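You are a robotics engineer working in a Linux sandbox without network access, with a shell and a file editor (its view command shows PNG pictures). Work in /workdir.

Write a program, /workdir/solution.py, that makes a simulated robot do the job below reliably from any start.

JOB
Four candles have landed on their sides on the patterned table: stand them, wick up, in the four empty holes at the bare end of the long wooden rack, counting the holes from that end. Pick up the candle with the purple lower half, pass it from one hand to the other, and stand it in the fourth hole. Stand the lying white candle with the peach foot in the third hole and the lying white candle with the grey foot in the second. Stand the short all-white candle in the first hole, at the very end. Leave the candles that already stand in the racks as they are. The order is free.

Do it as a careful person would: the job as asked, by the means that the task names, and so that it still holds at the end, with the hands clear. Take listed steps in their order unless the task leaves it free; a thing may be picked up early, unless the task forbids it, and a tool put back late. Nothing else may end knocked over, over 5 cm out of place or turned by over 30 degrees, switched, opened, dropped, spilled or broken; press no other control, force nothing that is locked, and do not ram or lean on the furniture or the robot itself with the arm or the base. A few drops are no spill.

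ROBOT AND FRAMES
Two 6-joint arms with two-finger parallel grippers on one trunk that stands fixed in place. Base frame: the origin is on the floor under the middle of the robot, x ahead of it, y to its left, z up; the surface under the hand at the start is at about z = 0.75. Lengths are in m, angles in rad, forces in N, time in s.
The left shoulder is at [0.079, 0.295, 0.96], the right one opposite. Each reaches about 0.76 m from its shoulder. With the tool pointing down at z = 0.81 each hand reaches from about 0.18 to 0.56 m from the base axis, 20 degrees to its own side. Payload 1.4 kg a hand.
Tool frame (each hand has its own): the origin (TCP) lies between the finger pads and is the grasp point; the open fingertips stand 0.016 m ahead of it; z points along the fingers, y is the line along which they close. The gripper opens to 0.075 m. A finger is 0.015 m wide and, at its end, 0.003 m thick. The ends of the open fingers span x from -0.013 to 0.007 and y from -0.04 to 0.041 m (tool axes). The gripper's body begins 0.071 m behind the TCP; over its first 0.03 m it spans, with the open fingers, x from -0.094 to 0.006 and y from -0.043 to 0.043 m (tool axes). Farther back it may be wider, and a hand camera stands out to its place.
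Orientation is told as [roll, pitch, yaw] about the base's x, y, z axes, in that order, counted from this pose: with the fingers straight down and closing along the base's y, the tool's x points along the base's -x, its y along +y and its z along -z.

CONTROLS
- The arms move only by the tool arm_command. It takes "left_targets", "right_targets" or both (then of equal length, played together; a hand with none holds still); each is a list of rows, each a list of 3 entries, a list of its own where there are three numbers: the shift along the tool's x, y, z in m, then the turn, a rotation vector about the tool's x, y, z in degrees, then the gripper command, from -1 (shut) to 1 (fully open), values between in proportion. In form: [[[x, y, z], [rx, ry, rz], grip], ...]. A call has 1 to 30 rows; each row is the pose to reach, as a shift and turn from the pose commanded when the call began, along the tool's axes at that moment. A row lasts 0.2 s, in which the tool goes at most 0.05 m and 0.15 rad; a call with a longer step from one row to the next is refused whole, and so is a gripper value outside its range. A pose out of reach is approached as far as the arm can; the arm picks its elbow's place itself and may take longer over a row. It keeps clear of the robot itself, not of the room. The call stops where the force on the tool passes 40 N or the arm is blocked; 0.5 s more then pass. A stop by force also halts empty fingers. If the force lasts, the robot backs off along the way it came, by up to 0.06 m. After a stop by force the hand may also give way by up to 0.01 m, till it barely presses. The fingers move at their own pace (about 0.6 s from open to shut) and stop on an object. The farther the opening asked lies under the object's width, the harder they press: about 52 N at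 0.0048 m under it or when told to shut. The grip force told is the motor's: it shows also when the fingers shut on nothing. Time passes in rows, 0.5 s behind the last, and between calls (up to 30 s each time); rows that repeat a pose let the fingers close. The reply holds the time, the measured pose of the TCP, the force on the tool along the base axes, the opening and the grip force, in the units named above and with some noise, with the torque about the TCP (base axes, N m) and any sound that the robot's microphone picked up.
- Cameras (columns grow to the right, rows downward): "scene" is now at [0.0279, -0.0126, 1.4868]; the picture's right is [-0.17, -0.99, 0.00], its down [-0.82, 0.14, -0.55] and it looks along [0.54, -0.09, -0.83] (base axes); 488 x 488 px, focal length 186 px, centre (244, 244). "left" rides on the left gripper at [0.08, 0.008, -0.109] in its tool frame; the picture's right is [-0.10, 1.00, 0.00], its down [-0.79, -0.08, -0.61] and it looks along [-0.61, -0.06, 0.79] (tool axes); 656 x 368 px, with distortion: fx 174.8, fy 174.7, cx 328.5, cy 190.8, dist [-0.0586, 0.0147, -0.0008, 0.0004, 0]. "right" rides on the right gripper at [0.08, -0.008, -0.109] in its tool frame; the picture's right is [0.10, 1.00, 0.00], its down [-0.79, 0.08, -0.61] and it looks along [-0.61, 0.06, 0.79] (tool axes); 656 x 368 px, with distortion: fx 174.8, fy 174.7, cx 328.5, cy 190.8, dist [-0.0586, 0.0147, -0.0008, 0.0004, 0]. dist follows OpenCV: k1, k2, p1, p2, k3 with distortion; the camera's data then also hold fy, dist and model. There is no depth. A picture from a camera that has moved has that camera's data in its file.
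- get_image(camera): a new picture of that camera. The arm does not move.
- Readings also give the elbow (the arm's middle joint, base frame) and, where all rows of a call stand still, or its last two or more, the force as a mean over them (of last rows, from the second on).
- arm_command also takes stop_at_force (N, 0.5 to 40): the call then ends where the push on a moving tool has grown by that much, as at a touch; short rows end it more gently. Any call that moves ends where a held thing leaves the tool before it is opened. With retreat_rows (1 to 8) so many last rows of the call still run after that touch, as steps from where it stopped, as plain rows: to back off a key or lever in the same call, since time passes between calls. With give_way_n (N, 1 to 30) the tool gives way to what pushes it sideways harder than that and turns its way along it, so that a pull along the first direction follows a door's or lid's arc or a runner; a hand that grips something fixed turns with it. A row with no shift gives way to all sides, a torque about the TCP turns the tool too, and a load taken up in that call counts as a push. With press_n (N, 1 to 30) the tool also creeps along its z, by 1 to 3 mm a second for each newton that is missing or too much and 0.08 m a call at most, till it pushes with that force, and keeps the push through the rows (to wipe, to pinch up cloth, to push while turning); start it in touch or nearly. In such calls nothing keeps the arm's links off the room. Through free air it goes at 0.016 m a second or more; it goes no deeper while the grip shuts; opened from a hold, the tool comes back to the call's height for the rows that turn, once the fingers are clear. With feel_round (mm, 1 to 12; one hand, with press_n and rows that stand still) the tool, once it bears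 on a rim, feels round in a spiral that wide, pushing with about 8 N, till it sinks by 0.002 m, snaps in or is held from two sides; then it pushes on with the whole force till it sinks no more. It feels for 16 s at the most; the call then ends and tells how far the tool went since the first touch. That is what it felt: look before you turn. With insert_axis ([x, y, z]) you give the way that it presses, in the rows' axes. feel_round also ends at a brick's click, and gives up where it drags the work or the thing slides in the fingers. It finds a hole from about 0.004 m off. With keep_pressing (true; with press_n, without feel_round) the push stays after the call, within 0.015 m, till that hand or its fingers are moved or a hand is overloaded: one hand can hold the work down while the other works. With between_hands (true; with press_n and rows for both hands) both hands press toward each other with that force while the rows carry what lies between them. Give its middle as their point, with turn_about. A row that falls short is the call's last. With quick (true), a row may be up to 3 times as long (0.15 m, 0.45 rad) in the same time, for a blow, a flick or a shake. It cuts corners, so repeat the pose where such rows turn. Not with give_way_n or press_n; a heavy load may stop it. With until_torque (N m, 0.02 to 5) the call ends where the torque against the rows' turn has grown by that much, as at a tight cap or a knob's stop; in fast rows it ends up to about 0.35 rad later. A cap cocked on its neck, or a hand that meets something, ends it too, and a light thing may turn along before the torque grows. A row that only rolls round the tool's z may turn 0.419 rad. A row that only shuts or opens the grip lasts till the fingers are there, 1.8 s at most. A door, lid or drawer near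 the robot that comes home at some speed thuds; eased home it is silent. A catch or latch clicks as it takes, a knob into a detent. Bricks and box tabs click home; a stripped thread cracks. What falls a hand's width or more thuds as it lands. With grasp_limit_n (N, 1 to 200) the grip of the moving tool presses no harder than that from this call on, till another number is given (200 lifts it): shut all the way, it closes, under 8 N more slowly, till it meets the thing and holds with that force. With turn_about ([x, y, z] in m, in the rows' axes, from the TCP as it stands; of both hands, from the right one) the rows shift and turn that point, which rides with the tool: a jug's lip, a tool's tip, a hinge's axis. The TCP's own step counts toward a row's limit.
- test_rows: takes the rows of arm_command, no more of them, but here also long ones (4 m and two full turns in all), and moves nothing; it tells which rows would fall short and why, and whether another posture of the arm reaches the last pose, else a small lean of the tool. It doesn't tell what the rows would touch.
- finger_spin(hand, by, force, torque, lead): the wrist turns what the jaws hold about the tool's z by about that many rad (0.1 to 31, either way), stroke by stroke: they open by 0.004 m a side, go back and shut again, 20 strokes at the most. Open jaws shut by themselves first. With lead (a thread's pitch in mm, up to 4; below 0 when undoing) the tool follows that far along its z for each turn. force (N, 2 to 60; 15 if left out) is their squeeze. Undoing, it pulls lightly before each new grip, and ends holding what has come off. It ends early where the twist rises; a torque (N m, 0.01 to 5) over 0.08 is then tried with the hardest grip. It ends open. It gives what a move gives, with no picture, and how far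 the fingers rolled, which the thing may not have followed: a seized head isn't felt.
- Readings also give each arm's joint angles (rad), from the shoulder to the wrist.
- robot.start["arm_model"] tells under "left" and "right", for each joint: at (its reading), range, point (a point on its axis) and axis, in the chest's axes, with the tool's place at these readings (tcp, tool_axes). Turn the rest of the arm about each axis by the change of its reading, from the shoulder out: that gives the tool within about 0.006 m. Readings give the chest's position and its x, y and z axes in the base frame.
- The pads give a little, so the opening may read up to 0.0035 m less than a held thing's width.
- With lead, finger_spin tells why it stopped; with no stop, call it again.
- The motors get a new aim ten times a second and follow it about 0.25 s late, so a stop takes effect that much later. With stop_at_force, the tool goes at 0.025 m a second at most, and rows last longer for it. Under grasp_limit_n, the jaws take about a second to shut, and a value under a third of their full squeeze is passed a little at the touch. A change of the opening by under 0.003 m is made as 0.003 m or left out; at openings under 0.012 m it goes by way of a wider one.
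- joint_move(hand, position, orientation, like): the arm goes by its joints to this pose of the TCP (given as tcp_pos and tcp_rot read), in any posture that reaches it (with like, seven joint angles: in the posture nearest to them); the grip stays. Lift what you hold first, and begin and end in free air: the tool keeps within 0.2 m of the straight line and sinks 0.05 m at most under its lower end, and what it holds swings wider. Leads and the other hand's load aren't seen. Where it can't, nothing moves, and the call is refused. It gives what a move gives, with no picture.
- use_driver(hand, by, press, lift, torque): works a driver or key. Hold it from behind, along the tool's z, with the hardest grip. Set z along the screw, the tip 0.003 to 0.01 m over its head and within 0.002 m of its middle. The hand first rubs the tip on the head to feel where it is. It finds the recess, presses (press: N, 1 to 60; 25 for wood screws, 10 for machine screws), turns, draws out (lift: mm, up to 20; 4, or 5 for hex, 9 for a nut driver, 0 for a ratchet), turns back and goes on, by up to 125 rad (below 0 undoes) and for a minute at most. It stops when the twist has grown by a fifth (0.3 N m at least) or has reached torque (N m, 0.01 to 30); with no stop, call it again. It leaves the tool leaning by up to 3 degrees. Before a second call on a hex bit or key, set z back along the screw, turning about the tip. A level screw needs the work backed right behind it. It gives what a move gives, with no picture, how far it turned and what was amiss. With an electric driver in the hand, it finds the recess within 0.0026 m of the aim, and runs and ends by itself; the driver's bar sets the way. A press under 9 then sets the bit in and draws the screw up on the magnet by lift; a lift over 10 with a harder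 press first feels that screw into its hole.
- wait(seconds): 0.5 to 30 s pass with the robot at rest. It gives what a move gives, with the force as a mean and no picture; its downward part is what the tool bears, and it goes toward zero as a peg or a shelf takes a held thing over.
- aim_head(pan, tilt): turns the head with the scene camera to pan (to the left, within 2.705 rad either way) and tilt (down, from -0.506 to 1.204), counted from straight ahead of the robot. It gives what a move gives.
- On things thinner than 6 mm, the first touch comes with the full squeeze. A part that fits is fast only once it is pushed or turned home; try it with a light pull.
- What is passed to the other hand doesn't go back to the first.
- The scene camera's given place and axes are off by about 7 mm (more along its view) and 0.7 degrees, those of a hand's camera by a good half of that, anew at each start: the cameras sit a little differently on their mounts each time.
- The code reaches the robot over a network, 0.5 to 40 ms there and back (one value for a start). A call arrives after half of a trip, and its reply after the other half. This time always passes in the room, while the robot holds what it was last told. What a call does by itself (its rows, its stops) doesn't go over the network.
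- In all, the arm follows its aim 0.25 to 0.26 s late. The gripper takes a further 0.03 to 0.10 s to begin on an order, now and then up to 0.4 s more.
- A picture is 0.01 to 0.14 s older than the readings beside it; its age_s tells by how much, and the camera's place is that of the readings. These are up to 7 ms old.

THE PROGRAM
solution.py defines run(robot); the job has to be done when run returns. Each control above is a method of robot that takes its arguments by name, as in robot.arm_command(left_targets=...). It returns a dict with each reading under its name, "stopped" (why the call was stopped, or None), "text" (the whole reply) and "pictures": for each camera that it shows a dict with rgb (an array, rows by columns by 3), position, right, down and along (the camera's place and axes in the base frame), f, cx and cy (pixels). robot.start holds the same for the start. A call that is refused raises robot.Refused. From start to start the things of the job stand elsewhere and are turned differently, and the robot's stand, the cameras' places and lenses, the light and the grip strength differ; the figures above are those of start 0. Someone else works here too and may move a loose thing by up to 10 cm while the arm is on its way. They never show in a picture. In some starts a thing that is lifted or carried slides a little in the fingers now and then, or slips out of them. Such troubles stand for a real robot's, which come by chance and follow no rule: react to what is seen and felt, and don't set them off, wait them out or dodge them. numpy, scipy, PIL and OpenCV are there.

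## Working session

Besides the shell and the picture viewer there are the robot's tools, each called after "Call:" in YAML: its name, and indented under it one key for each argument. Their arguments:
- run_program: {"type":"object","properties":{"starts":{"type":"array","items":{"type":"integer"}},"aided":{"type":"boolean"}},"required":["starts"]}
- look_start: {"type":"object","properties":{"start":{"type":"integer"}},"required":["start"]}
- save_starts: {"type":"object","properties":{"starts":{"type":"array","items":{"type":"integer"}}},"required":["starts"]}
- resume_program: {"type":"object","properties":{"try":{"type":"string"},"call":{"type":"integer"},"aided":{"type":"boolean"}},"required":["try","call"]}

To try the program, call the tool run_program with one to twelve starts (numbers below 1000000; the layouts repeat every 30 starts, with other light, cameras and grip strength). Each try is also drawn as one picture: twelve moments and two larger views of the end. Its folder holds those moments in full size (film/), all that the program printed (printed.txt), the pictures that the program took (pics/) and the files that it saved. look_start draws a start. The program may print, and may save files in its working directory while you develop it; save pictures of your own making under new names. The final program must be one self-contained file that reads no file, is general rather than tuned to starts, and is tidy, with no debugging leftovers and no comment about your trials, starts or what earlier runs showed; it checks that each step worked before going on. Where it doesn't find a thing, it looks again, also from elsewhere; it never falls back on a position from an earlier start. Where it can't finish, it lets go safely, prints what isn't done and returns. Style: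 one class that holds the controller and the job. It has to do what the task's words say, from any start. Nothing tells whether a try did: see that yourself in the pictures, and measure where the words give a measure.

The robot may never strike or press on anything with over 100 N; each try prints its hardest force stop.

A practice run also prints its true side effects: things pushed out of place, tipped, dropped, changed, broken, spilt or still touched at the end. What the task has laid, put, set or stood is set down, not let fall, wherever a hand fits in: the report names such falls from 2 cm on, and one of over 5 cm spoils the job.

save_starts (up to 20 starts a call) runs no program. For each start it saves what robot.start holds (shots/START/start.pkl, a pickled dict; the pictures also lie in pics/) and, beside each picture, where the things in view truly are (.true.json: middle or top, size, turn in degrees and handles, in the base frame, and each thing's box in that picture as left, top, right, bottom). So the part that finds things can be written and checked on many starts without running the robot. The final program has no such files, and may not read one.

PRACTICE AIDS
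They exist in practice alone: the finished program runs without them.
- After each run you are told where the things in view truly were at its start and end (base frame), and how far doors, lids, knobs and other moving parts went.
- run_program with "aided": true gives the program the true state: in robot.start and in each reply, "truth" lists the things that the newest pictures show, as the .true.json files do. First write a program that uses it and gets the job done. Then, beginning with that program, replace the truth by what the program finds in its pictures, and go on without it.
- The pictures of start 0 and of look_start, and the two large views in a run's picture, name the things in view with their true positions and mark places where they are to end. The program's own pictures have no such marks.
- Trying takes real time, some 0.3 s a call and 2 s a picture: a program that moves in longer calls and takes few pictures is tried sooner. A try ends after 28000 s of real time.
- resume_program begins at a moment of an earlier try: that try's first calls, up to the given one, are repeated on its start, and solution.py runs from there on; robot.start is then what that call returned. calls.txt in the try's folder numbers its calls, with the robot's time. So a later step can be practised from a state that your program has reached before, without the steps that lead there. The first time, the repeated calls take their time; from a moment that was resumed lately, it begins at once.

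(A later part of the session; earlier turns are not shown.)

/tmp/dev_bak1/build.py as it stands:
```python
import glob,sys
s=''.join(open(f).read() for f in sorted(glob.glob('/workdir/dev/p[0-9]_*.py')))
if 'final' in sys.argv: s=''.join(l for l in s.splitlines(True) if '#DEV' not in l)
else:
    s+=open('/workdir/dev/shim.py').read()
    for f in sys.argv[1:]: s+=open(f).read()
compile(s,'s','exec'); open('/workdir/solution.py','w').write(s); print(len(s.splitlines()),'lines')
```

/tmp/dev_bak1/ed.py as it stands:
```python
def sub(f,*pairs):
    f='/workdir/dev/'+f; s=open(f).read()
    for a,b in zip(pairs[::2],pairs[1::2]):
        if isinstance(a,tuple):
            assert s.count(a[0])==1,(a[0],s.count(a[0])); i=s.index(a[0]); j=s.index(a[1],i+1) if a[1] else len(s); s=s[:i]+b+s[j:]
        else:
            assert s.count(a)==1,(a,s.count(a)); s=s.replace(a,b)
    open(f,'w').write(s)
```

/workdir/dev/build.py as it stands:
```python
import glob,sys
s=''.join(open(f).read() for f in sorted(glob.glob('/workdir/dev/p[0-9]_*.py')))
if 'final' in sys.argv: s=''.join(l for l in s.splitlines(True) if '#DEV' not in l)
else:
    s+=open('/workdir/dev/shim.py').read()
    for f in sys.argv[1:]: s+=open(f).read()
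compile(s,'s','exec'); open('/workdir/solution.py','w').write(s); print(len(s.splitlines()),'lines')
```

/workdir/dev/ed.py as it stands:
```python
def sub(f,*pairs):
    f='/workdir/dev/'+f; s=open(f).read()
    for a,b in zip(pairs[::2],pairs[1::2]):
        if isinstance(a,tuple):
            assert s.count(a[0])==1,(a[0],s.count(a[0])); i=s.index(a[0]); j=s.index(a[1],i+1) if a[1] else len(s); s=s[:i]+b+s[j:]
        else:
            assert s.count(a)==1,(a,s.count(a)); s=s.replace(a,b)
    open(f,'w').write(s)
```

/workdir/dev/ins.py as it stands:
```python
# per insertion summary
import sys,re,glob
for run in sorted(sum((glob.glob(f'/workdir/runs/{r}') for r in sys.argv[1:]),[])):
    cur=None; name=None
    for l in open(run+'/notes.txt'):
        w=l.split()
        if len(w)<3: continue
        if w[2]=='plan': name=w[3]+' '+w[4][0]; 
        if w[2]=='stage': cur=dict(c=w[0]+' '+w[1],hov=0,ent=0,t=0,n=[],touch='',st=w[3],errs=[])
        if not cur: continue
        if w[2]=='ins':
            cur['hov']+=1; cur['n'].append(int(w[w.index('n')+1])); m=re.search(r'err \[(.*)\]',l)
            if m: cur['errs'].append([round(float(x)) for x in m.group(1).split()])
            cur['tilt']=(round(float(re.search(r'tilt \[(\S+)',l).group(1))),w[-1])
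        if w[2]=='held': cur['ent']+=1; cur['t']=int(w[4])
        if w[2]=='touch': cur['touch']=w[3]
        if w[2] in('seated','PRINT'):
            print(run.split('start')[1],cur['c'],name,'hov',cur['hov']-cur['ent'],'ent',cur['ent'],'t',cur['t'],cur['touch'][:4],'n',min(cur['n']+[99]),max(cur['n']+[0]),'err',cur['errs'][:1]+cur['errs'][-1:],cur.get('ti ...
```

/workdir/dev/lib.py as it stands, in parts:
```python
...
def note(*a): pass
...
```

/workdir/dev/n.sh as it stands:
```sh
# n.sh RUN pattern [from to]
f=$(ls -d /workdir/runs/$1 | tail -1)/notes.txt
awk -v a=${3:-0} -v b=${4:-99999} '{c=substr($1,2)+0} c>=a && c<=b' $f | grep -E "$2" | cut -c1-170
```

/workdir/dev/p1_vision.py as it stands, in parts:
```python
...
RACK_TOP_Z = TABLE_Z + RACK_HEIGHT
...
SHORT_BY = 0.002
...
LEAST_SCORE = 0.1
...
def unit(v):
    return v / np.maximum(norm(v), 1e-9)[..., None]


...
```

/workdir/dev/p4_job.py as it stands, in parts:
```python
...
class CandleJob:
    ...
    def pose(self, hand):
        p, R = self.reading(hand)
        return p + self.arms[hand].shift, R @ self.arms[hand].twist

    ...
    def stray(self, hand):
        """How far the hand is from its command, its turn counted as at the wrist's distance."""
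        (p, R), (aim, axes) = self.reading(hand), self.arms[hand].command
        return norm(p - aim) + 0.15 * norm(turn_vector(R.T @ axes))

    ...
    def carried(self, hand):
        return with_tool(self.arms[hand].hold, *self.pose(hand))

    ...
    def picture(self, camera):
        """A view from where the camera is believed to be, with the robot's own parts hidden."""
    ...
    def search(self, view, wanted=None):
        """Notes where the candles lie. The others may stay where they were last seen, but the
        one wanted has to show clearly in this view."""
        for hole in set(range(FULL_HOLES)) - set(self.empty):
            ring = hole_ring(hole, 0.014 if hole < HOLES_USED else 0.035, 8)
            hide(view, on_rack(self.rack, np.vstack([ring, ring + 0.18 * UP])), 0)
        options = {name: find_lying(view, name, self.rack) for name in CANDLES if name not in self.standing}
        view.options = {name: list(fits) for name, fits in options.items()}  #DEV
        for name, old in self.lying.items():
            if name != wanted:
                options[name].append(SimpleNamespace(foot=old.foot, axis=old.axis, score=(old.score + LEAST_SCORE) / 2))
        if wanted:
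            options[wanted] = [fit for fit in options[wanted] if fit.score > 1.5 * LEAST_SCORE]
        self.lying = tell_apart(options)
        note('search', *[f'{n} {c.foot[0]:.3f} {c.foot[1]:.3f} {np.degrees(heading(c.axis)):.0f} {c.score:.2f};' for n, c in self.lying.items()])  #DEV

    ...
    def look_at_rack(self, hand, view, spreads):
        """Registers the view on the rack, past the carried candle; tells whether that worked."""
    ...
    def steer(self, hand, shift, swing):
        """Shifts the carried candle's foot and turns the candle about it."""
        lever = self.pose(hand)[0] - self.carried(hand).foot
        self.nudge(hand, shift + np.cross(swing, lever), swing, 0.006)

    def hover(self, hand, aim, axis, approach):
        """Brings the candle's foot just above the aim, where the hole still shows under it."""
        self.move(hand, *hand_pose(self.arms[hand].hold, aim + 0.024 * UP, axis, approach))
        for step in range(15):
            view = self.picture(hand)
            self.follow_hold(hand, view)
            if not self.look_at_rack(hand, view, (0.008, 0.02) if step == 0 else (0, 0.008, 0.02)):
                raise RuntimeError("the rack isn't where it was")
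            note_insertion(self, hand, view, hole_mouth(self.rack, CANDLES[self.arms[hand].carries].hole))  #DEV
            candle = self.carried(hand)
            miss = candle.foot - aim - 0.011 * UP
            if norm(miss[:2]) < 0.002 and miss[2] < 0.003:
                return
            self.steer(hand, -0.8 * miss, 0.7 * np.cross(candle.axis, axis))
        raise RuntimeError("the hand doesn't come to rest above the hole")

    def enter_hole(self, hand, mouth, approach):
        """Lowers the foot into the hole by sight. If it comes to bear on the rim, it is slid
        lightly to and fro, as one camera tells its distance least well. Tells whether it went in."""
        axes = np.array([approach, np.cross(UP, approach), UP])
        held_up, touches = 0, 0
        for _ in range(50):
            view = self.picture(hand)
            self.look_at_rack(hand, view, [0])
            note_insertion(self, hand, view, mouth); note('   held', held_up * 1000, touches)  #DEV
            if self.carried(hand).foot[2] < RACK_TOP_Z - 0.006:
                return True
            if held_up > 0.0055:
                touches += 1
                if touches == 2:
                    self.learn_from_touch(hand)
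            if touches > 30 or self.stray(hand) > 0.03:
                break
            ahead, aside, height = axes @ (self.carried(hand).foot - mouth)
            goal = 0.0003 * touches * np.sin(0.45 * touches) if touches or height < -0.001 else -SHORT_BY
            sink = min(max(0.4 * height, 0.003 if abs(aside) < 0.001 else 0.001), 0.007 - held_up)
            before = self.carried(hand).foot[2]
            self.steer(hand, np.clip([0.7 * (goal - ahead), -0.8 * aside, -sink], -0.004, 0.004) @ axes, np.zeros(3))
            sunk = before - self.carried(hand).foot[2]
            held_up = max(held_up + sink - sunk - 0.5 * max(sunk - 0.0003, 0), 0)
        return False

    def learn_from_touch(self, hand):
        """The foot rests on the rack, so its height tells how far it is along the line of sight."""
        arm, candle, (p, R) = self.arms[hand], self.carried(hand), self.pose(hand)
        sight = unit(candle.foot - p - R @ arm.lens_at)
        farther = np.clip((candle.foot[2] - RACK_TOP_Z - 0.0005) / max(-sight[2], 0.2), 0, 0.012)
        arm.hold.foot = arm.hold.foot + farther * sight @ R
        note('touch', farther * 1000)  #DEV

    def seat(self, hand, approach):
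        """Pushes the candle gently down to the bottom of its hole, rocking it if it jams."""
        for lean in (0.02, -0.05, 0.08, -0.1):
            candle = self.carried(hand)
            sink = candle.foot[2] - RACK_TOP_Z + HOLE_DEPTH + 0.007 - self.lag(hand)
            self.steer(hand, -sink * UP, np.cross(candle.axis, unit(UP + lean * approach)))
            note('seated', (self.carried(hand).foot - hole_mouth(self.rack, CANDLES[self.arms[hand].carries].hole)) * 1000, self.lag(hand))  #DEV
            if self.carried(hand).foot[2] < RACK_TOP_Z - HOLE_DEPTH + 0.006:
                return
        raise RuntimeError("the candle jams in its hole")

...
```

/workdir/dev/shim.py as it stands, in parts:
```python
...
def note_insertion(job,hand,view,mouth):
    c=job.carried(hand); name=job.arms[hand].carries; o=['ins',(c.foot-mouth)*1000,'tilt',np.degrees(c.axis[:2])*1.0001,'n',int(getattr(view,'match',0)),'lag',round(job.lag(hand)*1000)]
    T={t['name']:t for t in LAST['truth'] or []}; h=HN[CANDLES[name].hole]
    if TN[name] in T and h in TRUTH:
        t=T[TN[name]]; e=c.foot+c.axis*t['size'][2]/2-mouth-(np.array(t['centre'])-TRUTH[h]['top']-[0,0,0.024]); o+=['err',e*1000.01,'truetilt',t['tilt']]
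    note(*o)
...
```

```bash
cd /workdir; sh dev/n.sh 013_start7 'ins|held|touch|hold' 141 185 | cut -c1-140; echo; sh dev/n.sh 013_start2 'ins|held|touch' 101 165 | paste - - | cut -c1-150 | head -40
```

```text
c141 p58 hold left True [83.4 -0.6 35.0] (0.000 -0.400 0.643 0.692 [0.8 -5.6] [0.945 0.365] 0.048)
c143 p59 hold left True [83.6 -0.8 35.0] (0.200 -0.600 0.505 0.839 [-0.2 -5.6] [0.857 0.239] 0.044)
c143 p59 ins [-10.8 -4.4 19.3] tilt [7.2 -1.3] n 19 lag -1 err [-0.5 3.0 0.9] truetilt 8
c145 p60 hold left True [83.4 -0.8 35.0] (0.000 -0.600 0.478 0.830 [0.2 -1.4] [0.803 0.771] 0.042)
c145 p60 ins [1.7 0.0 12.3] tilt [6.0 -1.9] n 19 lag 0 err [1.7 0.3 -0.9] truetilt 7
c147 p61 hold left True [83.8 -0.8 35.1] (0.000 -0.400 0.527 0.834 [-0.4 -5.0] [0.986 0.798] 0.038)
c147 p61 ins [-5.0 3.5 6.6] tilt [6.8 -2.7] n 23 lag -5 err [0.421 -0.835 0.159] truetilt 8
c149 p62 hold left True [83.8 -0.8 35.1] (0.000 -0.600 0.542 0.863 [0.0 -5.2] [0.988 0.991] 0.041)
c149 p62 ins [-4.6 1.1 6.4] tilt [7.4 -1.2] n 24 lag -9 err [0.0 -1.3 -0.0] truetilt 8
c151 p63 hold left True [83.8 -0.8 35.1] (0.000 -0.600 0.535 0.865 [0.0 -8.2] [0.980 0.996] 0.046)
c151 p63 ins [-1.9 -0.2 8.0] tilt [6.8 -0.7] n 27 lag -10 err [0.566 -0.573 -0.359] truetilt 7
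c152 p64 ins [-1.5 -0.6 8.0] tilt [6.9 -0.6] n 27 lag -10 err [1.1 -0.7 -0.4] truetilt 7
c152 p64    held 0 0
c154 p65 ins [-1.3 -0.0 7.0] tilt [6.7 -0.4] n 26 lag -9 err [0.9 -1.7 0.7] truetilt 7
c154 p65    held 0.609 0
c156 p66 ins [-0.6 -0.4 7.0] tilt [6.3 -0.1] n 27 lag -6 err [0.958 -0.614 -0.201] truetilt 6
c156 p66    held 3.855 0
c158 p67 ins [-2.3 0.8 4.6] tilt [6.4 -0.2] n 26 lag -5 err [0.320 -0.551 0.431] truetilt 6
c158 p67    held 4.018 0
c160 p68 ins [-0.4 -0.6 6.1] tilt [5.8 0.2] n 28 lag -1 err [1.2 -1.2 0.0] truetilt 6
c160 p68    held 7.934 0
c162 p69 ins [-0.4 -0.5 6.1] tilt [5.9 0.2] n 28 lag -1 err [0.2 -1.1 -0.0] truetilt 6
c162 p69    held 7.201 1
c162 p69 touch 11.233
c164 p70 ins [4.8 2.2 -5.0] tilt [6.4 -0.2] n 23 lag -6 err [10.6 -2.3 -5.2] truetilt 6
c164 p70    held 0 2
c166 p71 ins [5.1 2.3 -5.2] tilt [6.2 -0.1] n 23 lag -6 err [10.5 -1.8 -5.4] truetilt 6
c166 p71    held 0.704 2
c168 p72 ins [2.8 -0.6 -5.7] tilt [6.0 -0.1] n 23 lag -5 err [10.7 -1.8 -5.8] truetilt 6
c168 p72    held 1.115 2
c170 p73 ins [3.2 -0.8 -5.6] tilt [5.5 0.1] n 23 lag -2 err [11.1 -1.6 -5.6] truetilt 6
c170 p73    held 4.028 2
c172 p74 ins [4.1 -0.8 -5.8] tilt [4.9 0.4] n 23 lag 1 err [10.8 -1.0 -5.7] truetilt 5
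c172 p74    held 6.942 2
c174 p75 ins [4.0 -0.9 -5.7] tilt [4.5 0.5] n 23 lag 1 err [10.9 -0.8 -5.5] truetilt 5
c174 p75    held 7.227 3
c176 p76 ins [2.3 -0.1 -5.4] tilt [4.5 0.6] n 23 lag 1 err [10.2 -0.9 -5.3] truetilt 5
c176 p76    held 7.104 4
c178 p77 ins [1.7 -0.1 -5.5] tilt [4.5 0.6] n 23 lag 0 err [10.6 -0.9 -5.3] truetilt 5
c178 p77    held 6.900 5
c180 p78 ins [1.0 -0.2 -5.5] tilt [4.4 0.6] n 23 lag 1 err [10.8 -1.0 -5.3] truetilt 5
c180 p78    held 7.100 6
c182 p79 ins [0.3 0.6 -5.4] tilt [4.5 0.7] n 23 lag 1 err [11.1 -1.0 -5.2] truetilt 5
c182 p79    held 7.300 7
c184 p80 ins [-1.0 0.3 -5.2] tilt [4.5 0.6] n 23 lag 0 err [10.9 -1.5 -6.1] truetilt 5
c184 p80    held 6.900 8

c103 p42 ins [-6.2 -2.1 19.5] tilt [7.2 2.1] n 72 lag -4 err [-3.0 -1.0 0.0] truetilt 10	c105 p43 ins [-0.2 1.4 14.6] tilt [6.1 1.4] n 72 lag -2 err [
c107 p44 ins [-1.3 0.4 12.1] tilt [6.1 1.4] n 72 lag -2 err [-3.3 -0.8 -0.1] truetilt 9	c108 p45 ins [-1.3 0.4 12.1] tilt [6.1 1.4] n 72 lag -2 err [-
c108 p45    held 0 0	c110 p46 ins [-2.5 -1.0 8.0] tilt [6.1 1.4] n 65 lag -2 err [-3.5 -1.1 -0.1] truetilt 9
c110 p46    held 0 0	c112 p47 ins [-3.0 -1.3 3.0] tilt [6.4 1.6] n 54 lag -4 err [-3.4 -1.1 0.8] truetilt 9
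c112 p47    held 0 0	c114 p48 ins [-2.2 -0.7 0.5] tilt [6.4 1.5] n 47 lag -3 err [-2.7 -0.7 0.2] truetilt 9
c114 p48    held 0 0	c116 p49 ins [-0.739 0.158 -0.338] tilt [6.0 1.4] n 47 lag -1 err [-2.9 -0.2 0.5] truetilt 9
c116 p49    held 2.216 0	c118 p50 ins [1.1 0.8 -0.9] tilt [5.5 1.1] n 48 lag 1 err [-3.1 -1.0 0.1] truetilt 8
c118 p50    held 3.814 0	c120 p51 ins [0.8 0.5 -2.6] tilt [5.3 1.0] n 48 lag 3 err [-3.8 -0.6 0.4] truetilt 8
c120 p51    held 5.299 0	c122 p52 ins [0.8 0.5 -3.3] tilt [5.1 0.9] n 47 lag 3 err [-3.3 -0.8 0.8] truetilt 8
c122 p52    held 5.333 0	c124 p53 ins [0.7 0.4 -4.9] tilt [5.1 0.9] n 47 lag 3 err [-3.3 -0.9 0.1] truetilt 8
c124 p53    held 4.592 0	c126 p54 ins [0.7 0.3 -5.6] tilt [4.8 0.7] n 47 lag 5 err [-3.9 -0.3 0.5] truetilt 8
c126 p54    held 6.788 0	c128 p55 ins [0.8 0.2 -5.5] tilt [4.6 0.6] n 46 lag 6 err [-3.1 -0.6 0.6] truetilt 7
c128 p55    held 6.996 1	c128 p55 touch 0.000
c130 p56 ins [0.8 0.1 -5.5] tilt [4.6 0.6] n 46 lag 6 err [-3.2 -0.7 0.6] truetilt 7	c130 p56    held 7.000 2
c132 p57 ins [0.8 0.1 -5.6] tilt [4.6 0.6] n 47 lag 6 err [-3.2 -0.7 0.5] truetilt 7	c132 p57    held 7.000 3
c134 p58 ins [0.6 0.1 -5.6] tilt [4.6 0.6] n 48 lag 6 err [-3.3 -0.7 0.5] truetilt 7	c134 p58    held 6.900 4
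c136 p59 ins [0.6 0.1 -5.6] tilt [4.7 0.6] n 48 lag 6 err [-3.2 -0.7 0.5] truetilt 7	c136 p59    held 7.000 5
c138 p60 ins [0.5 0.0 -5.7] tilt [4.6 0.6] n 47 lag 6 err [-3.4 -0.7 0.4] truetilt 7	c138 p60    held 6.800 6
c140 p61 ins [0.6 -0.0 -5.8] tilt [4.6 0.6] n 47 lag 6 err [-3.3 -0.8 0.4] truetilt 7	c140 p61    held 7.000 7
c142 p62 ins [0.6 -0.1 -5.8] tilt [4.6 0.6] n 46 lag 6 err [-3.3 -0.8 0.3] truetilt 7	c142 p62    held 7.000 8
c144 p63 ins [0.8 -0.3 -5.7] tilt [4.4 0.5] n 46 lag 6 err [-3.6 -0.4 0.4] truetilt 7	c144 p63    held 7.195 9
c146 p64 ins [0.6 -0.3 -5.5] tilt [4.0 0.2] n 47 lag 6 err [-3.4 -0.9 0.7] truetilt 7	c146 p64    held 6.792 10
c148 p65 ins [0.6 -0.2 -5.4] tilt [3.9 0.1] n 46 lag 6 err [-2.9 -0.1 0.8] truetilt 7	c148 p65    held 7.598 11
c150 p66 ins [0.4 -0.3 -5.2] tilt [3.9 -0.1] n 47 lag 6 err [-3.9 -1.4 0.0] truetilt 7	c150 p66    held 7.301 12
c152 p67 ins [0.3 -0.1 -5.1] tilt [3.9 0.0] n 47 lag 6 err [-4.0 -1.0 0.1] truetilt 7	c152 p67    held 7.101 13
c154 p68 ins [0.4 -0.1 -5.2] tilt [3.9 0.1] n 47 lag 6 err [-3.1 -0.9 0.1] truetilt 7	c154 p68    held 6.900 14
c156 p69 ins [0.4 -0.1 -5.2] tilt [3.8 0.1] n 47 lag 6 err [-3.1 -1.0 0.1] truetilt 7	c156 p69    held 7.000 15
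c158 p70 ins [0.3 -0.1 -5.2] tilt [3.8 0.1] n 47 lag 5 err [-3.2 -1.0 0.1] truetilt 7	c158 p70    held 6.698 16
c160 p71 ins [0.2 -0.1 -5.5] tilt [4.0 0.2] n 47 lag 5 err [-3.9 -0.7 0.7] truetilt 7	c160 p71    held 6.253 17
c162 p72 ins [0.4 -0.3 -8.0] tilt [4.6 0.5] n 47 lag 3 err [-3.6 -1.3 0.1] truetilt 7	c162 p72    held 3.419 18
```

```bash
cd /workdir/dev; cp -r /workdir/dev /tmp/dev_bak2; cat > e.py <<'EOF'
from ed import sub
sub('p4_job.py',
"fit.score > 1.5 * LEAST_SCORE","fit.score > 2 * LEAST_SCORE",
"""            self.steer(hand, -0.8 * miss, 0.7""","""            miss[2] *= not -0.007 < miss[2] < 0
            self.steer(hand, -0.8 * miss, 0.7""",
("        held_up, touches = 0, 0\n","            before = self.carried"),
'''        held_up, touches, seen_foot = 0, 0, self.arms[hand].hold.foot
        for _ in range(60):
            view = self.picture(hand)
            self.look_at_rack(hand, view, [0])
            note_insertion(self, hand, view, mouth); note('   held', held_up * 1000, touches)  #DEV
            ahead, aside, height = axes @ (self.carried(hand).foot - mouth)
            if height < -0.006:
                return True
            # Well above the rim, it is more likely the joints' friction that holds the hand up.
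            preload = (0.007 if height < 0.003 else 0.013) + 0.0001 * touches
            if held_up > preload - 0.0015:
                touches += 1
                if touches % 14 == 2:
                    self.learn_from_touch(hand, seen_foot)
                    continue
            if touches > 36 or self.stray(hand) > 0.03:
                break
            goal = min(0.0003 * touches, 0.009) * np.sin(0.45 * touches) if touches or height < -0.001 else -SHORT_BY
            sink = min(max(0.4 * height, 0.003 if abs(aside) < 0.001 else 0.001), preload - held_up)
''',
("    def learn_from_touch","    def seat"),
'''    def learn_from_touch(self, hand, seen_foot):
        """The foot rests on the rack, so its height tells how far it is along the line of sight."""
        arm, (p, R) = self.arms[hand], self.pose(hand)
        sight = unit(seen_foot - arm.lens_at)
        farther = (p[2] + R[2] @ seen_foot - RACK_TOP_Z - 0.0005) / max(-R[2] @ sight, 0.2)
        arm.hold.foot = seen_foot + np.clip(farther, 0, 0.012) * sight
        note('touch', farther * 1000)  #DEV

''')
EOF
python e.py; cd ..; python dev/build.py
```

```text
1449 lines
```

Call:
run_program:
  starts: [19,12,4,5,6,8]
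  aided: true

```text
start 19: the program ran to its end; ended at 233 s after 168 calls; force stops 0; side effects: none; picture: runs/015_start19/film.png
truly, at the start (base frame, m): lilac dipped candle middle [0.383, -0.15, 0.761], turned 90.0 degrees; third free rack hole top [0.482, 0.069, 0.773], turned 90.0 degrees; drying block middle [1.672, -1.049, 0.823], turned 57.0 degrees; peach dipped candle middle [0.348, 0.168, 0.761], turned 90.0 degrees; fourth free rack hole top [0.512, 0.019, 0.773], turned 90.0 degrees; grey dipped candle middle [0.349, 0.068, 0.761], turned 90.0 degrees; fifth free rack hole top [0.482, -0.031, 0.773], turned 90.0 degrees; short candle middle [0.357, -0.05, 0.761], turned 90.0 degrees; last free rack hole top [0.512, -0.081, 0.773], turned 90.0 degrees; gold dot candle middle [0.512, 0.119, 0.886], turned -150.0 degrees; dotted candle middle [0.475, 0.267, 0.875], turned 159.0 degrees; mint dipped candle middle [0.498, 0.231, 0.875], turned 161.0 degrees; copper painted candle middle [0.497, 0.297, 0.876], turned 160.0 degrees; end drying rack middle [0.498, 0.15, 0.773], turned 90.0 degrees; cloud pattern candle middle [0.472, 0.339, 0.875], turned 157.0 degrees; spotted candle middle [0.498, 0.364, 0.878], turned 159.0 degrees
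truly, at the end (base frame, m): lilac dipped candle middle [0.487, 0.069, 0.886], turned -168.0 degrees; third free rack hole top [0.486, 0.068, 0.773], turned 91.0 degrees; drying block middle [1.672, -1.049, 0.823], turned 57.0 degrees; peach dipped candle middle [0.518, 0.019, 0.886], turned 97.0 degrees; fourth free rack hole top [0.517, 0.019, 0.773], turned 91.0 degrees; grey dipped candle middle [0.489, -0.032, 0.886], turned 89.0 degrees; fifth free rack hole top [0.488, -0.032, 0.773], turned 91.0 degrees; short candle middle [0.519, -0.081, 0.86], turned 113.0 degrees; last free rack hole top [0.518, -0.081, 0.773], turned 91.0 degrees; mobile phone middle [0.185, 0.468, 0.754], turned 92.0 degrees; ribbed glass middle [0.315, 0.597, 0.806], turned 90.0 degrees; plastic pot middle [0.394, 0.377, 0.775], turned 90.0 degrees; fir sprig candle middle [0.495, 0.454, 0.879], turned 156.0 degrees; cloud pattern candle middle [0.472, 0.338, 0.875], turned 158.0 degrees; lavender candle middle [0.484, 0.544, 0.875], turned 154.0 degrees; spotted candle middle [0.498, 0.364, 0.878], turned 160.0 degrees

start 12: the program ran to its end; ended at 259 s after 193 calls; force stops 0; side effects: candle blank is still touched; picture: runs/015_start12/film.png
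truly, at the start (base frame, m): lilac dipped candle middle [0.383, -0.2, 0.761], turned 90.0 degrees; third free rack hole top [0.482, 0.018, 0.773], turned 90.0 degrees; drying block middle [1.572, -1.101, 0.823], turned -145.0 degrees; peach dipped candle middle [0.349, 0.117, 0.761], turned 90.0 degrees; fourth free rack hole top [0.512, -0.032, 0.773], turned 90.0 degrees; grey dipped candle middle [0.349, 0.017, 0.761], turned 90.0 degrees; fifth free rack hole top [0.482, -0.082, 0.773], turned 90.0 degrees; short candle middle [0.357, -0.1, 0.761], turned 90.0 degrees; last free rack hole top [0.512, -0.132, 0.773], turned 90.0 degrees; gold dot candle middle [0.512, 0.068, 0.886], turned -150.0 degrees; dotted candle middle [0.475, 0.217, 0.875], turned 159.0 degrees; mint dipped candle middle [0.499, 0.181, 0.875], turned 161.0 degrees; copper painted candle middle [0.497, 0.247, 0.876], turned 160.0 degrees; end drying rack middle [0.498, 0.1, 0.773], turned 90.0 degrees; cloud pattern candle middle [0.472, 0.289, 0.875], turned 157.0 degrees; spotted candle middle [0.498, 0.314, 0.878], turned 159.0 degrees
truly, at the end (base frame, m): lilac dipped candle middle [0.383, -0.2, 0.761], turned 90.0 degrees; third free rack hole top [0.545, 0.017, 0.773], turned 104.0 degrees; drying block middle [1.572, -1.101, 0.823], turned -145.0 degrees; peach dipped candle middle [0.587, -0.025, 0.886], turned 115.0 degrees; fourth free rack hole top [0.586, -0.024, 0.773], turned 104.0 degrees; grey dipped candle middle [0.331, -0.009, 0.803], turned -82.0 degrees; fifth free rack hole top [0.569, -0.08, 0.773], turned 104.0 degrees; short candle middle [0.61, -0.121, 0.86], turned 123.0 degrees; end drying rack middle [0.542, 0.1, 0.773], turned 104.0 degrees; gold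 dot candle middle [0.563, 0.073, 0.886], turned -136.0 degrees; paint brush middle [0.402, 0.466, 0.809], turned -43.0 degrees; paint brush middle [0.397, 0.478, 0.804], turned -45.0 degrees; ribbed glass middle [0.315, 0.547, 0.806], turned 90.0 degrees; mint dipped candle middle [0.523, 0.179, 0.875], turned 175.0 degrees; dotted candle middle [0.492, 0.209, 0.875], turned 172.0 degrees; mobile phone middle [0.185, 0.418, 0.754], turned 92.0 degrees
Setback: the hand doesn't come to rest above the hole
Setback: the right camera doesn't recognise the cloth
Setback: the right camera doesn't recognise the cloth
Setback: the right camera doesn't recognise the cloth
Setback: the right camera doesn't recognise the cloth
Setback: the right camera doesn't recognise the cloth
Setback: the right camera doesn't recognise the cloth
Setback: the right camera doesn't recognise the cloth
Setback: the right camera doesn't recognise the cloth
Setback: the right camera doesn't recognise the cloth
Setback: the right camera doesn't recognise the cloth
Setback: the right camera doesn't recognise the cloth
Setback: the right camera doesn't recognise the cloth
Setback: the right camera doesn't recognise the cloth
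Setback: the right camera doesn't recognise the cloth
Setback: the right camera doesn't recognise the cloth
Setback: the right camera doesn't recognise the cloth
Setback: the right camera doesn't recognise the cloth
Setback: the right camera doesn't recognise the cloth
Setback: the right camera doesn't recognise the cloth
Setback: the right camera doesn't recognise the cloth
Setback: the right camera doesn't recognise the cloth
Not done: the purple candle doesn't stand in hole 4.
Not done: the grey candle doesn't stand in hole 2.

start 4: the program ran to its end; ended at 924 s after 361 calls; force stops 0; side effects: none; picture: runs/015_start4/film.png
truly, at the start (base frame, m): lilac dipped candle middle [0.383, -0.15, 0.761], turned 90.0 degrees; third free rack hole top [0.482, 0.068, 0.773], turned 90.0 degrees; drying block middle [1.587, -1.065, 0.823], turned 86.0 degrees; peach dipped candle middle [0.349, 0.167, 0.761], turned 90.0 degrees; fourth free rack hole top [0.512, 0.018, 0.773], turned 90.0 degrees; grey dipped candle middle [0.349, 0.067, 0.761], turned 90.0 degrees; fifth free rack hole top [0.482, -0.032, 0.773], turned 90.0 degrees; short candle middle [0.357, -0.05, 0.761], turned 90.0 degrees; last free rack hole top [0.512, -0.082, 0.773], turned 90.0 degrees; gold dot candle middle [0.512, 0.118, 0.886], turned -150.0 degrees; mint dipped candle middle [0.499, 0.231, 0.875], turned 161.0 degrees; dotted candle middle [0.475, 0.267, 0.875], turned 159.0 degrees; end drying rack middle [0.498, 0.15, 0.773], turned 90.0 degrees; copper painted candle middle [0.497, 0.297, 0.876], turned 160.0 degrees; cloud pattern candle middle [0.472, 0.339, 0.875], turned 157.0 degrees; spotted candle middle [0.498, 0.364, 0.878], turned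 159.0 degrees
truly, at the end (base frame, m): lilac dipped candle middle [0.482, 0.069, 0.886], turned -163.0 degrees; third free rack hole top [0.482, 0.068, 0.773], turned 90.0 degrees; drying block middle [1.587, -1.065, 0.823], turned 86.0 degrees; peach dipped candle middle [0.351, 0.153, 0.761], turned 97.0 degrees; fourth free rack hole top [0.512, 0.018, 0.773], turned 90.0 degrees; grey dipped candle middle [0.35, 0.128, 0.761], turned 97.0 degrees; fifth free rack hole top [0.482, -0.032, 0.773], turned 90.0 degrees; short candle middle [0.512, -0.081, 0.86], turned -37.0 degrees; last free rack hole top [0.512, -0.082, 0.773], turned 90.0 degrees; paint brush middle [0.402, 0.516, 0.809], turned -43.0 degrees; mobile phone middle [0.185, 0.468, 0.754], turned 92.0 degrees; paint brush middle [0.397, 0.528, 0.804], turned -45.0 degrees; plastic pot middle [0.394, 0.377, 0.775], turned 90.0 degrees; ribbed glass middle [0.315, 0.597, 0.806], turned 90.0 degrees; cloud pattern candle middle [0.473, 0.338, 0.875], turned 157.0 degrees; fir sprig candle middle [0.495, 0.453, 0.879], turned 156.0 degrees
Setback: the candle isn't where it was
Setback: the peach candle isn't found within reach
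Setback: the peach candle isn't found within reach
Setback: the peach candle isn't found within reach
Setback: the candle isn't where it was
Setback: the candle isn't where it was
Setback: the candle isn't where it was
Setback: the peach candle isn't found within reach
Setback: the peach candle isn't found within reach
Setback: the peach candle isn't found within reach
Setback: the candle isn't where it was
Setback: the fingers missed the candle
Setback: the fingers missed the candle
Setback: the peach candle isn't found within reach
Setback: the fingers missed the candle
Not done: the peach candle doesn't stand in hole 3.
Not done: the grey candle doesn't stand in hole 2.

start 5: the program ran to its end; ended at 325 s after 207 calls; force stops 0; side effects: none; picture: runs/015_start5/film.png
truly, at the start (base frame, m): lilac dipped candle middle [0.383, -0.2, 0.761], turned 90.0 degrees; third free rack hole top [0.482, 0.018, 0.773], turned 90.0 degrees; drying block middle [1.694, -1.1, 0.823], turned -102.0 degrees; peach dipped candle middle [0.349, 0.117, 0.761], turned 90.0 degrees; fourth free rack hole top [0.512, -0.032, 0.773], turned 90.0 degrees; grey dipped candle middle [0.349, 0.017, 0.761], turned 90.0 degrees; fifth free rack hole top [0.482, -0.082, 0.773], turned 90.0 degrees; short candle middle [0.357, -0.1, 0.761], turned 90.0 degrees; last free rack hole top [0.512, -0.132, 0.773], turned 90.0 degrees; dotted candle middle [0.475, 0.217, 0.875], turned 159.0 degrees; mint dipped candle middle [0.499, 0.181, 0.875], turned 161.0 degrees; gold dot candle middle [0.512, 0.068, 0.886], turned -150.0 degrees; copper painted candle middle [0.497, 0.247, 0.876], turned 160.0 degrees; cloud pattern candle middle [0.472, 0.289, 0.875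], turned 157.0 degrees; end drying rack middle [0.498, 0.1, 0.773], turned 90.0 degrees; spotted candle middle [0.498, 0.314, 0.878], turned 159.0 degrees
truly, at the end (base frame, m): lilac dipped candle middle [0.487, 0.018, 0.886], turned -165.0 degrees; third free rack hole top [0.487, 0.018, 0.773], turned 91.0 degrees; drying block middle [1.694, -1.1, 0.823], turned -102.0 degrees; peach dipped candle middle [0.519, -0.03, 0.886], turned 109.0 degrees; fourth free rack hole top [0.518, -0.031, 0.773], turned 91.0 degrees; grey dipped candle middle [0.49, -0.082, 0.886], turned 104.0 degrees; fifth free rack hole top [0.489, -0.081, 0.773], turned 91.0 degrees; short candle middle [0.521, -0.131, 0.86], turned 114.0 degrees; last free rack hole top [0.52, -0.131, 0.773], turned 91.0 degrees; paint brush middle [0.402, 0.466, 0.809], turned -43.0 degrees; ribbed glass middle [0.315, 0.547, 0.806], turned 90.0 degrees; paint brush middle [0.397, 0.478, 0.804], turned -45.0 degrees; mobile phone middle [0.185, 0.418, 0.754], turned 92.0 degrees; lavender candle middle [0.484, 0.494, 0.875], turned 154.0 degrees; fir sprig candle middle [0.495, 0.403, 0.879], turned 156.0 degrees; holly candle middle [0.505, 0.459, 0.876], turned 156.0 degrees
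Setback: the rack isn't where it was
Setback: the rack isn't where it was

start 6: the program ran to its end; ended at 227 s after 173 calls; force stops 0; side effects: none; picture: runs/015_start6/film.png
truly, at the start (base frame, m): lilac dipped candle middle [0.383, -0.15, 0.761], turned 90.0 degrees; third free rack hole top [0.482, 0.069, 0.773], turned 90.0 degrees; drying block middle [1.648, -1.05, 0.823], turned -176.0 degrees; peach dipped candle middle [0.348, 0.168, 0.761], turned 90.0 degrees; fourth free rack hole top [0.512, 0.019, 0.773], turned 90.0 degrees; grey dipped candle middle [0.349, 0.068, 0.761], turned 90.0 degrees; fifth free rack hole top [0.482, -0.031, 0.773], turned 90.0 degrees; short candle middle [0.357, -0.05, 0.761], turned 90.0 degrees; last free rack hole top [0.512, -0.081, 0.773], turned 90.0 degrees; gold dot candle middle [0.512, 0.119, 0.886], turned -150.0 degrees; mint dipped candle middle [0.498, 0.231, 0.875], turned 161.0 degrees; dotted candle middle [0.475, 0.267, 0.875], turned 159.0 degrees; end drying rack middle [0.498, 0.15, 0.773], turned 90.0 degrees; copper painted candle middle [0.497, 0.297, 0.876], turned 160.0 degrees; cloud pattern candle middle [0.472, 0.339, 0.875], turned 157.0 degrees; spotted candle middle [0.498, 0.364, 0.878], turned 159.0 degrees
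truly, at the end (base frame, m): lilac dipped candle middle [0.483, 0.069, 0.886], turned -162.0 degrees; third free rack hole top [0.483, 0.068, 0.773], turned 90.0 degrees; drying block middle [1.648, -1.05, 0.823], turned -176.0 degrees; peach dipped candle middle [0.514, 0.018, 0.886], turned 99.0 degrees; fourth free rack hole top [0.513, 0.019, 0.773], turned 90.0 degrees; grey dipped candle middle [0.484, -0.033, 0.886], turned 91.0 degrees; fifth free rack hole top [0.484, -0.032, 0.773], turned 90.0 degrees; short candle middle [0.515, -0.082, 0.86], turned 110.0 degrees; last free rack hole top [0.514, -0.081, 0.773], turned 90.0 degrees; paint brush middle [0.402, 0.516, 0.809], turned -43.0 degrees; paint brush middle [0.397, 0.528, 0.804], turned -45.0 degrees; mobile phone middle [0.185, 0.468, 0.754], turned 92.0 degrees; ribbed glass middle [0.315, 0.597, 0.806], turned 90.0 degrees; plastic pot middle [0.394, 0.377, 0.775], turned 90.0 degrees; fir sprig candle middle [0.495, 0.454, 0.879], turned 156.0 degrees; lavender candle middle [0.484, 0.544, 0.875], turned 154.0 degrees

start 8: the program ran to its end; ended at 285 s after 196 calls; force stops 0; side effects: none; picture: runs/015_start8/film.png
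truly, at the start (base frame, m): lilac dipped candle middle [0.383, -0.15, 0.761], turned 90.0 degrees; third free rack hole top [0.482, 0.068, 0.773], turned 90.0 degrees; drying block middle [1.686, -1.049, 0.823], turned 145.0 degrees; peach dipped candle middle [0.349, 0.167, 0.761], turned 90.0 degrees; fourth free rack hole top [0.512, 0.018, 0.773], turned 90.0 degrees; grey dipped candle middle [0.349, 0.067, 0.761], turned 90.0 degrees; fifth free rack hole top [0.482, -0.032, 0.773], turned 90.0 degrees; short candle middle [0.357, -0.05, 0.761], turned 90.0 degrees; last free rack hole top [0.512, -0.082, 0.773], turned 90.0 degrees; gold dot candle middle [0.512, 0.118, 0.886], turned -150.0 degrees; mint dipped candle middle [0.499, 0.231, 0.875], turned 161.0 degrees; dotted candle middle [0.475, 0.267, 0.875], turned 159.0 degrees; end drying rack middle [0.498, 0.15, 0.773], turned 90.0 degrees; copper painted candle middle [0.497, 0.297, 0.876], turned 160.0 degrees; cloud pattern candle middle [0.472, 0.339, 0.875], turned 157.0 degrees; spotted candle middle [0.498, 0.364, 0.878], turned 159.0 degrees
truly, at the end (base frame, m): lilac dipped candle middle [0.495, 0.068, 0.886], turned -168.0 degrees; third free rack hole top [0.495, 0.067, 0.773], turned 93.0 degrees; drying block middle [1.686, -1.049, 0.823], turned 145.0 degrees; peach dipped candle middle [0.527, 0.019, 0.886], turned 179.0 degrees; fourth free rack hole top [0.527, 0.019, 0.773], turned 93.0 degrees; grey dipped candle middle [0.499, -0.033, 0.886], turned 65.0 degrees; fifth free rack hole top [0.499, -0.033, 0.773], turned 93.0 degrees; short candle middle [0.532, -0.081, 0.86], turned 114.0 degrees; last free rack hole top [0.531, -0.081, 0.773], turned 93.0 degrees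; paint brush middle [0.402, 0.516, 0.809], turned -43.0 degrees; mobile phone middle [0.185, 0.468, 0.754], turned 92.0 degrees; paint brush middle [0.397, 0.528, 0.804], turned -45.0 degrees; ribbed glass middle [0.315, 0.597, 0.806], turned 90.0 degrees; plastic pot middle [0.394, 0.377, 0.775], turned 90.0 degrees; fir sprig candle middle [0.495, 0.454, 0.879], turned 156.0 degrees; lavender candle middle [0.484, 0.544, 0.875], turned 154.0 degrees
Setback: the left arm stopped short: stopped in row 1 (left hand): the held thing left the tool; the commanded pose is now the measured one
Setback: the candle isn't where it was
```

```bash
cd /workdir; python dev/ins.py '015_*'; sh dev/n.sh 015_start12 'PRINT|REPLY|rack|search|plan |travel|locate|hold|ins|seated|stage|lay ' 0 140 | grep -v held | cut -c1-150 | tail -75
```

```text
12 c16 p5 short r hov 3 ent 7 t 0  n 99 117458 err [[-6, -1, 0], [-4, 0, -1]] (6, '9') [2.9 1.6 -24.4] 0.006
12 c51 p20 peach l hov 5 ent 10 t 0  n 99 62287 err [[-1, 1, -1], [-1, 1, 1]] (5, '6') [0.0 -0.5 -23.2] 0.008
12 c99 p41 grey r hov 15 ent 0 t 0  n 99 58346 err [[8, 3, 58], [30, -4, 55]] (6, '7') Setback: the hand doesn't come to rest above 
19 c16 p5 short r hov 2 ent 9 t 0  n 99 116463 err [[-1, 0, 0], [-1, 0, 0]] (6, '7') [2.9 0.4 -23.9] 0.007
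19 c53 p21 peach l hov 2 ent 9 t 0  n 99 58239 err [[-2, 1, 0], [-1, 1, 0]] (6, '6') [1.4 0.1 -24.5] 0.006
19 c90 p37 grey l hov 4 ent 7 t 0  n 99 40240 err [[0, 0, 0], [-1, 0, 0]] (6, '6') [1.0 1.6 -23.8] 0.007
19 c144 p59 purple r hov 3 ent 7 t 0  n 99 31240 err [[-1, 0, 1], [-1, -1, 1]] (6, '7') [0.3 -0.5 -24.0] 0.007
4 c24 p8 short r hov 5 ent 21 t 13 3.90 n 99 118437 err [[1, -1, 2], [2, -1, 0]] (5, '2') [-2.2 -0.6 -23.1] 0.008
4 c185 p77 purple r hov 5 ent 23 t 14 3.89 n 99 87395 err [[2, -1, 3], [6, -1, 0]] (5, '1') [-4.1 -1.9 -22.9] 0.008
5 c16 p5 short r hov 3 ent 8 t 0  n 99 119497 err [[-2, -2, 0], [-2, -2, 1]] (6, '6') [3.2 0.5 -23.4] 0.007
5 c53 p21 peach l hov 1 ent 0 t 0  n 99 27144 err [[0, 1, -2], [0, 1, -2]] (9, '8') Setback: the rack isn't where it was
5 c77 p29 peach r hov 3 ent 7 t 0  n 99 63256 err [[1, 0, 0], [0, 0, 0]] (6, '6') [1.4 1.9 -24.8] 0.006
5 c112 p44 grey l hov 0 ent 0 t 0  n 99 0 err [] None Setback: the rack isn't where it was
5 c134 p51 grey r hov 3 ent 7 t 0  n 99 71323 err [[-2, 0, 0], [0, 0, 0]] (7, '6') [0.0 0.5 -24.7] 0.006
5 c183 p71 purple r hov 2 ent 8 t 0  n 99 20172 err [[0, 0, 1], [-2, 0, 0]] (6, '7') [3.3 0.0 -25.1] 0.006
6 c16 p5 short r hov 3 ent 7 t 0  n 99 115431 err [[-1, 0, 0], [0, 0, 0]] (6, '6') [-0.4 2.5 -23.7] 0.007
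6 c51 p20 peach l hov 5 ent 6 t 0  n 99 53246 err [[2, 2, 0], [0, 1, -1]] (6, '7') [3.3 -0.9 -25.9] 0.005
6 c88 p36 grey l hov 4 ent 8 t 0  n 99 39224 err [[-2, 0, 0], [0, -1, 0]] (6, '6') [1.0 -2.4 -24.3] 0.006
6 c141 p58 purple r hov 4 ent 10 t 0  n 99 47286 err [[2, 0, 0], [2, -1, -1]] (6, '5') [1.2 -2.6 -26.1] 0.005
8 c16 p5 short r hov 3 ent 9 t 0  n 99 116466 err [[-2, -1, 1], [-2, -1, 0]] (7, '7') [8.3 1.7 -24.0] 0.006
8 c69 p26 peach l hov 3 ent 8 t 0  n 99 49244 err [[-2, 0, 1], [0, 0, 1]] (6, '5') [3.8 -0.9 -23.2] 0.007
8 c114 p45 grey l hov 3 ent 9 t 0  n 99 42246 err [[0, 2, 0], [0, 1, 0]] (7, '6') [2.1 0.9 -24.6] 0.006
8 c168 p67 purple r hov 2 ent 10 t 0  n 99 25195 err [[-1, -1, 1], [0, -1, 0]] (6, '7') [0.5 -1.1 -23.6] 0.007
c57 p23 ins [1.3 -2.1 13.4] tilt [6.0 0.5] n 55239 lag 0 err [0.078 0.900 -0.735] truetilt 6
c59 p24 hold left True [76.8 0.8 26.1] (0.000 -0.200 0.548 0.418 [0.2 -2.2] [0.761 0.409] 0.062)
c59 p24 ins [0.3 -0.3 12.1] tilt [6.1 -0.1] n 57244 lag 0 err [0.2 1.5 -0.1] truetilt 6
c61 p25 hold left True [76.6 0.8 26.1] (0.000 -0.200 0.522 0.455 [0.2 -2.0] [0.874 0.919] 0.056)
c61 p25 ins [-1.6 1.8 8.9] tilt [6.3 -0.4] n 57254 lag -2 err [0.7 1.1 -0.3] truetilt 6
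c62 p26 ins [-1.6 1.8 8.9] tilt [6.3 -0.3] n 56249 lag -2 err [0.8 1.1 -0.3] truetilt 6
c64 p27 ins [-0.5 0.9 9.1] tilt [6.0 -0.1] n 58249 lag 1 err [0.337 0.693 0.004] truetilt 6
c66 p28 ins [-0.1 0.4 5.5] tilt [6.0 -0.1] n 59269 lag 1 err [0.6 1.3 0.3] truetilt 6
c68 p29 ins [-0.7 1.4 3.4] tilt [5.9 -0.2] n 62287 lag 2 err [-0.236 1.031 0.296] truetilt 6
c70 p30 ins [-1.2 1.4 2.0] tilt [5.9 -0.2] n 62287 lag 2 err [-0.604 0.950 -0.124] truetilt 6
c72 p31 ins [-2.5 0.9 -0.1] tilt [5.9 -0.3] n 57282 lag 1 err [0.0 1.3 -0.2] truetilt 6
c74 p32 ins [-1.7 0.3 -0.2] tilt [5.5 -0.2] n 55276 lag 3 err [-0.793 0.951 -0.272] truetilt 6
c76 p33 ins [-0.329 -0.856 -0.278] tilt [5.1 0.1] n 55276 lag 6 err [-0.2 1.4 -0.2] truetilt 5
c78 p34 ins [-1.2 0.1 -3.6] tilt [5.0 -0.1] n 33157 lag 5 err [-1.4 1.0 0.5] truetilt 5
c80 p35 ins [-0.9 0.3 -8.0] tilt [5.0 -0.1] n 7036 lag 3 err [-0.9 1.0 1.1] truetilt 6
c81 p35 seated [0.0 -0.5 -23.2] 0.008
c83 p35 travel left [0.250 0.450 1.000] [0.000 0.000 0.030] 0.010 gap 0.034 stray 0.009
c85 p36 rack [0.489 -0.115 0.797] [-0.005 1.000 0.000] 1.466 [0.492 -0.115 0.797] [0.177 0.763 0.246 0.784 0.221 0.806] [0.009 0.000 -0.008]
c85 p36 search grey 0.222 0.030 1 0.45; purple 0.261 -0.185 1 0.33;
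c85 p36 plan grey left stand (0.440 0.009 0.080 15.000)
c85 p36 travel left [0.329 0.032 0.890] [0.000 0.000 0.030] 0.010 gap 0.033 stray 0.003
c87 p37 search grey 0.225 0.031 1 0.44; purple 0.263 -0.184 -0 0.33;
c87 p37 plan grey right stand (0.340 0.008 0.080 15.000)
c87 p37 travel left [0.250 0.450 1.000] [0.000 0.000 0.030] 0.010 gap 0.033 stray 0.004
c88 p37 travel right [0.332 0.032 0.890] [0.000 0.000 0.030] 0.010 gap 0.041 stray 0.002
c90 p38 search grey 0.224 0.031 1 0.45; purple 0.263 -0.184 0 0.34;
c90 p38 plan grey right stand (0.340 0.009 0.080 15.000)
c90 p38 travel right [0.304 0.032 0.807] [-0.035 0.000 0.030] 0.205 gap 0.009 stray 0.006
c92 p39 locate [-29.4 15.4 0.0] -2.661 0.264
c96 p40 hold right True [82.3 -0.0 27.7] (0.000 0.000 0.932 0.709 [-3.8] [0.307] 0.022)
c97 p40 travel right [0.430 -0.074 0.943] [-0.035 0.000 0.030] 0.036 gap 0.040 stray 0.013
c99 p41 hold right True [81.2 0.4 27.3] (-0.400 -0.200 0.585 0.370 [1.2] [0.298] 0.012)
c99 p41 stage 0.904
c101 p42 hold right True [81.6 0.4 27.4] (0.000 -0.200 0.547 0.463 [-0.400] [0.298] 0.012)
c101 p42 ins [-31.0 2.5 13.2] tilt [9.2 1.8] n 58346 lag -11 err [8.1 3.1 58.2] truetilt 8
c103 p43 hold right True [81.8 0.6 27.5] (-0.200 -0.200 0.633 0.542 [-0.200] [0.295] 0.014)
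c103 p43 ins [-11.0 -3.4 11.7] tilt [7.7 1.0] n 26131 lag -10 err [28.2 -3.5 57.2] truetilt 6
c105 p44 hold right True [81.8 0.6 27.5] (0.000 -0.200 0.628 0.515 [0.000] [0.293] 0.017)
c105 p44 ins [-4.1 -1.1 11.5] tilt [6.4 1.8] n 32145 lag -10 err [33.4 0.4 57.3] truetilt 5
c107 p45 hold right True [81.8 0.6 27.5] (0.000 0.000 0.629 0.514 [0.000] [0.296] 0.013)
c107 p45 ins [-7.3 -2.3 10.9] tilt [6.1 1.4] n 33160 lag -10 err [29.8 -1.5 56.8] truetilt 5
c109 p46 hold right True [81.8 0.6 27.5] (0.000 0.000 0.635 0.490 [0.000] [0.295] 0.013)
c109 p46 ins [-4.6 -1.5 11.0] tilt [5.7 1.3] n 37165 lag -9 err [31.7 -1.9 56.9] truetilt 5
c111 p47 hold right True [81.6 0.6 27.4] (0.000 0.000 0.627 0.486 [0.200] [0.292] 0.013)
c111 p47 ins [-5.7 -1.7 10.7] tilt [5.7 1.2] n 34160 lag -9 err [30.4 -2.4 56.7] truetilt 5
c113 p48 hold right True [81.8 0.6 27.5] (0.000 0.000 0.639 0.502 [-0.200] [0.281] 0.015)
c113 p48 ins [-6.2 -1.2 10.1] tilt [5.5 1.0] n 37170 lag -10 err [29.6 -3.3 56.0] truetilt 5
c115 p49 hold right True [81.8 0.6 27.5] (0.000 0.000 0.624 0.530 [0.000] [0.287] 0.020)
c115 p49 ins [-7.1 -1.7 10.1] tilt [6.3 1.2] n 36172 lag -9 err [30.3 -4.4 55.9] truetilt 6
c117 p50 hold right True [81.8 0.6 27.5] (0.000 0.000 0.624 0.527 [0.000] [0.281] 0.012)
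c117 p50 ins [-6.4 -1.1 10.1] tilt [6.4 1.1] n 38185 lag -9 err [30.1 -4.0 55.8] truetilt 6
c119 p51 hold right True [82.0 0.6 27.5] (0.000 0.000 0.613 0.500 [-0.200] [0.280] 0.015)
c119 p51 ins [-6.4 -1.1 9.9] tilt [6.4 1.0] n 36174 lag -9 err [30.1 -4.2 55.7] truetilt 6
c121 p52 hold right True [82.0 0.6 27.5] (0.000 0.000 0.578 0.498 [0.000] [0.273] 0.015)
c121 p52 ins [-4.7 -0.5 9.4] tilt [6.1 1.1] n 36166 lag -9 err [31.2 -4.4 55.3] truetilt 6
c123 p53 hold right True [82.0 0.6 27.5] (0.000 0.000 0.586 0.500 [0.000] [0.280] 0.012)
c123 p53 ins [-5.3 -1.0 9.7] tilt [6.2 1.2] n 36168 lag -9 err [31.9 -3.7 55.5] truetilt 6
c125 p54 hold right True [82.0 0.6 27.5] (0.000 0.000 0.554 0.496 [0.000] [0.280] 0.015)
c125 p54 ins [-5.7 -1.0 9.9] tilt [6.5 1.1] n 35164 lag -9 err [31.0 -4.7 55.7] truetilt 6
c127 p55 hold right True [82.0 0.6 27.5] (0.000 0.200 0.556 0.510 [0.000] [0.278] 0.016)
c127 p55 ins [-5.4 -0.9 9.9] tilt [6.4 1.3] n 35165 lag -9 err [32.1 -5.3 55.7] truetilt 7
c129 p56 hold right True [82.2 0.6 27.6] (0.000 0.200 0.549 0.497 [-0.200] [0.280] 0.013)
c129 p56 ins [-6.3 -0.9 9.6] tilt [6.2 1.3] n 35165 lag -9 err [29.9 -4.4 55.4] truetilt 7
c130 p56 PRINT Setback: the hand doesn't come to rest above the hole
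c131 p56 lay [0.203 -0.000 0.761] -0.000
c131 p56 travel right [0.289 -0.001 0.807] [-0.070 0.000 0.030] 0.093 gap 0.024 stray 0.025
c133 p57 PRINT Setback: the right camera doesn't recognise the cloth
c134 p57 lay [0.203 -0.000 0.761] -0.000
c134 p57 travel right [0.289 -0.001 0.807] [0.000 0.000 0.030] 0.019 gap 0.025 stray 0.014
c136 p58 PRINT Setback: the right camera doesn't recognise the cloth
c137 p58 lay [0.203 -0.000 0.761] -0.000
c137 p58 travel right [0.289 -0.001 0.807] [0.000 0.000 0.030] 0.019 gap 0.025 stray 0.014
c139 p59 PRINT Setback: the right camera doesn't recognise the cloth
c140 p59 lay [0.203 -0.000 0.761] -0.000
c140 p59 travel right [0.289 -0.001 0.807] [0.000 0.000 0.030] 0.019 gap 0.025 stray 0.014
```

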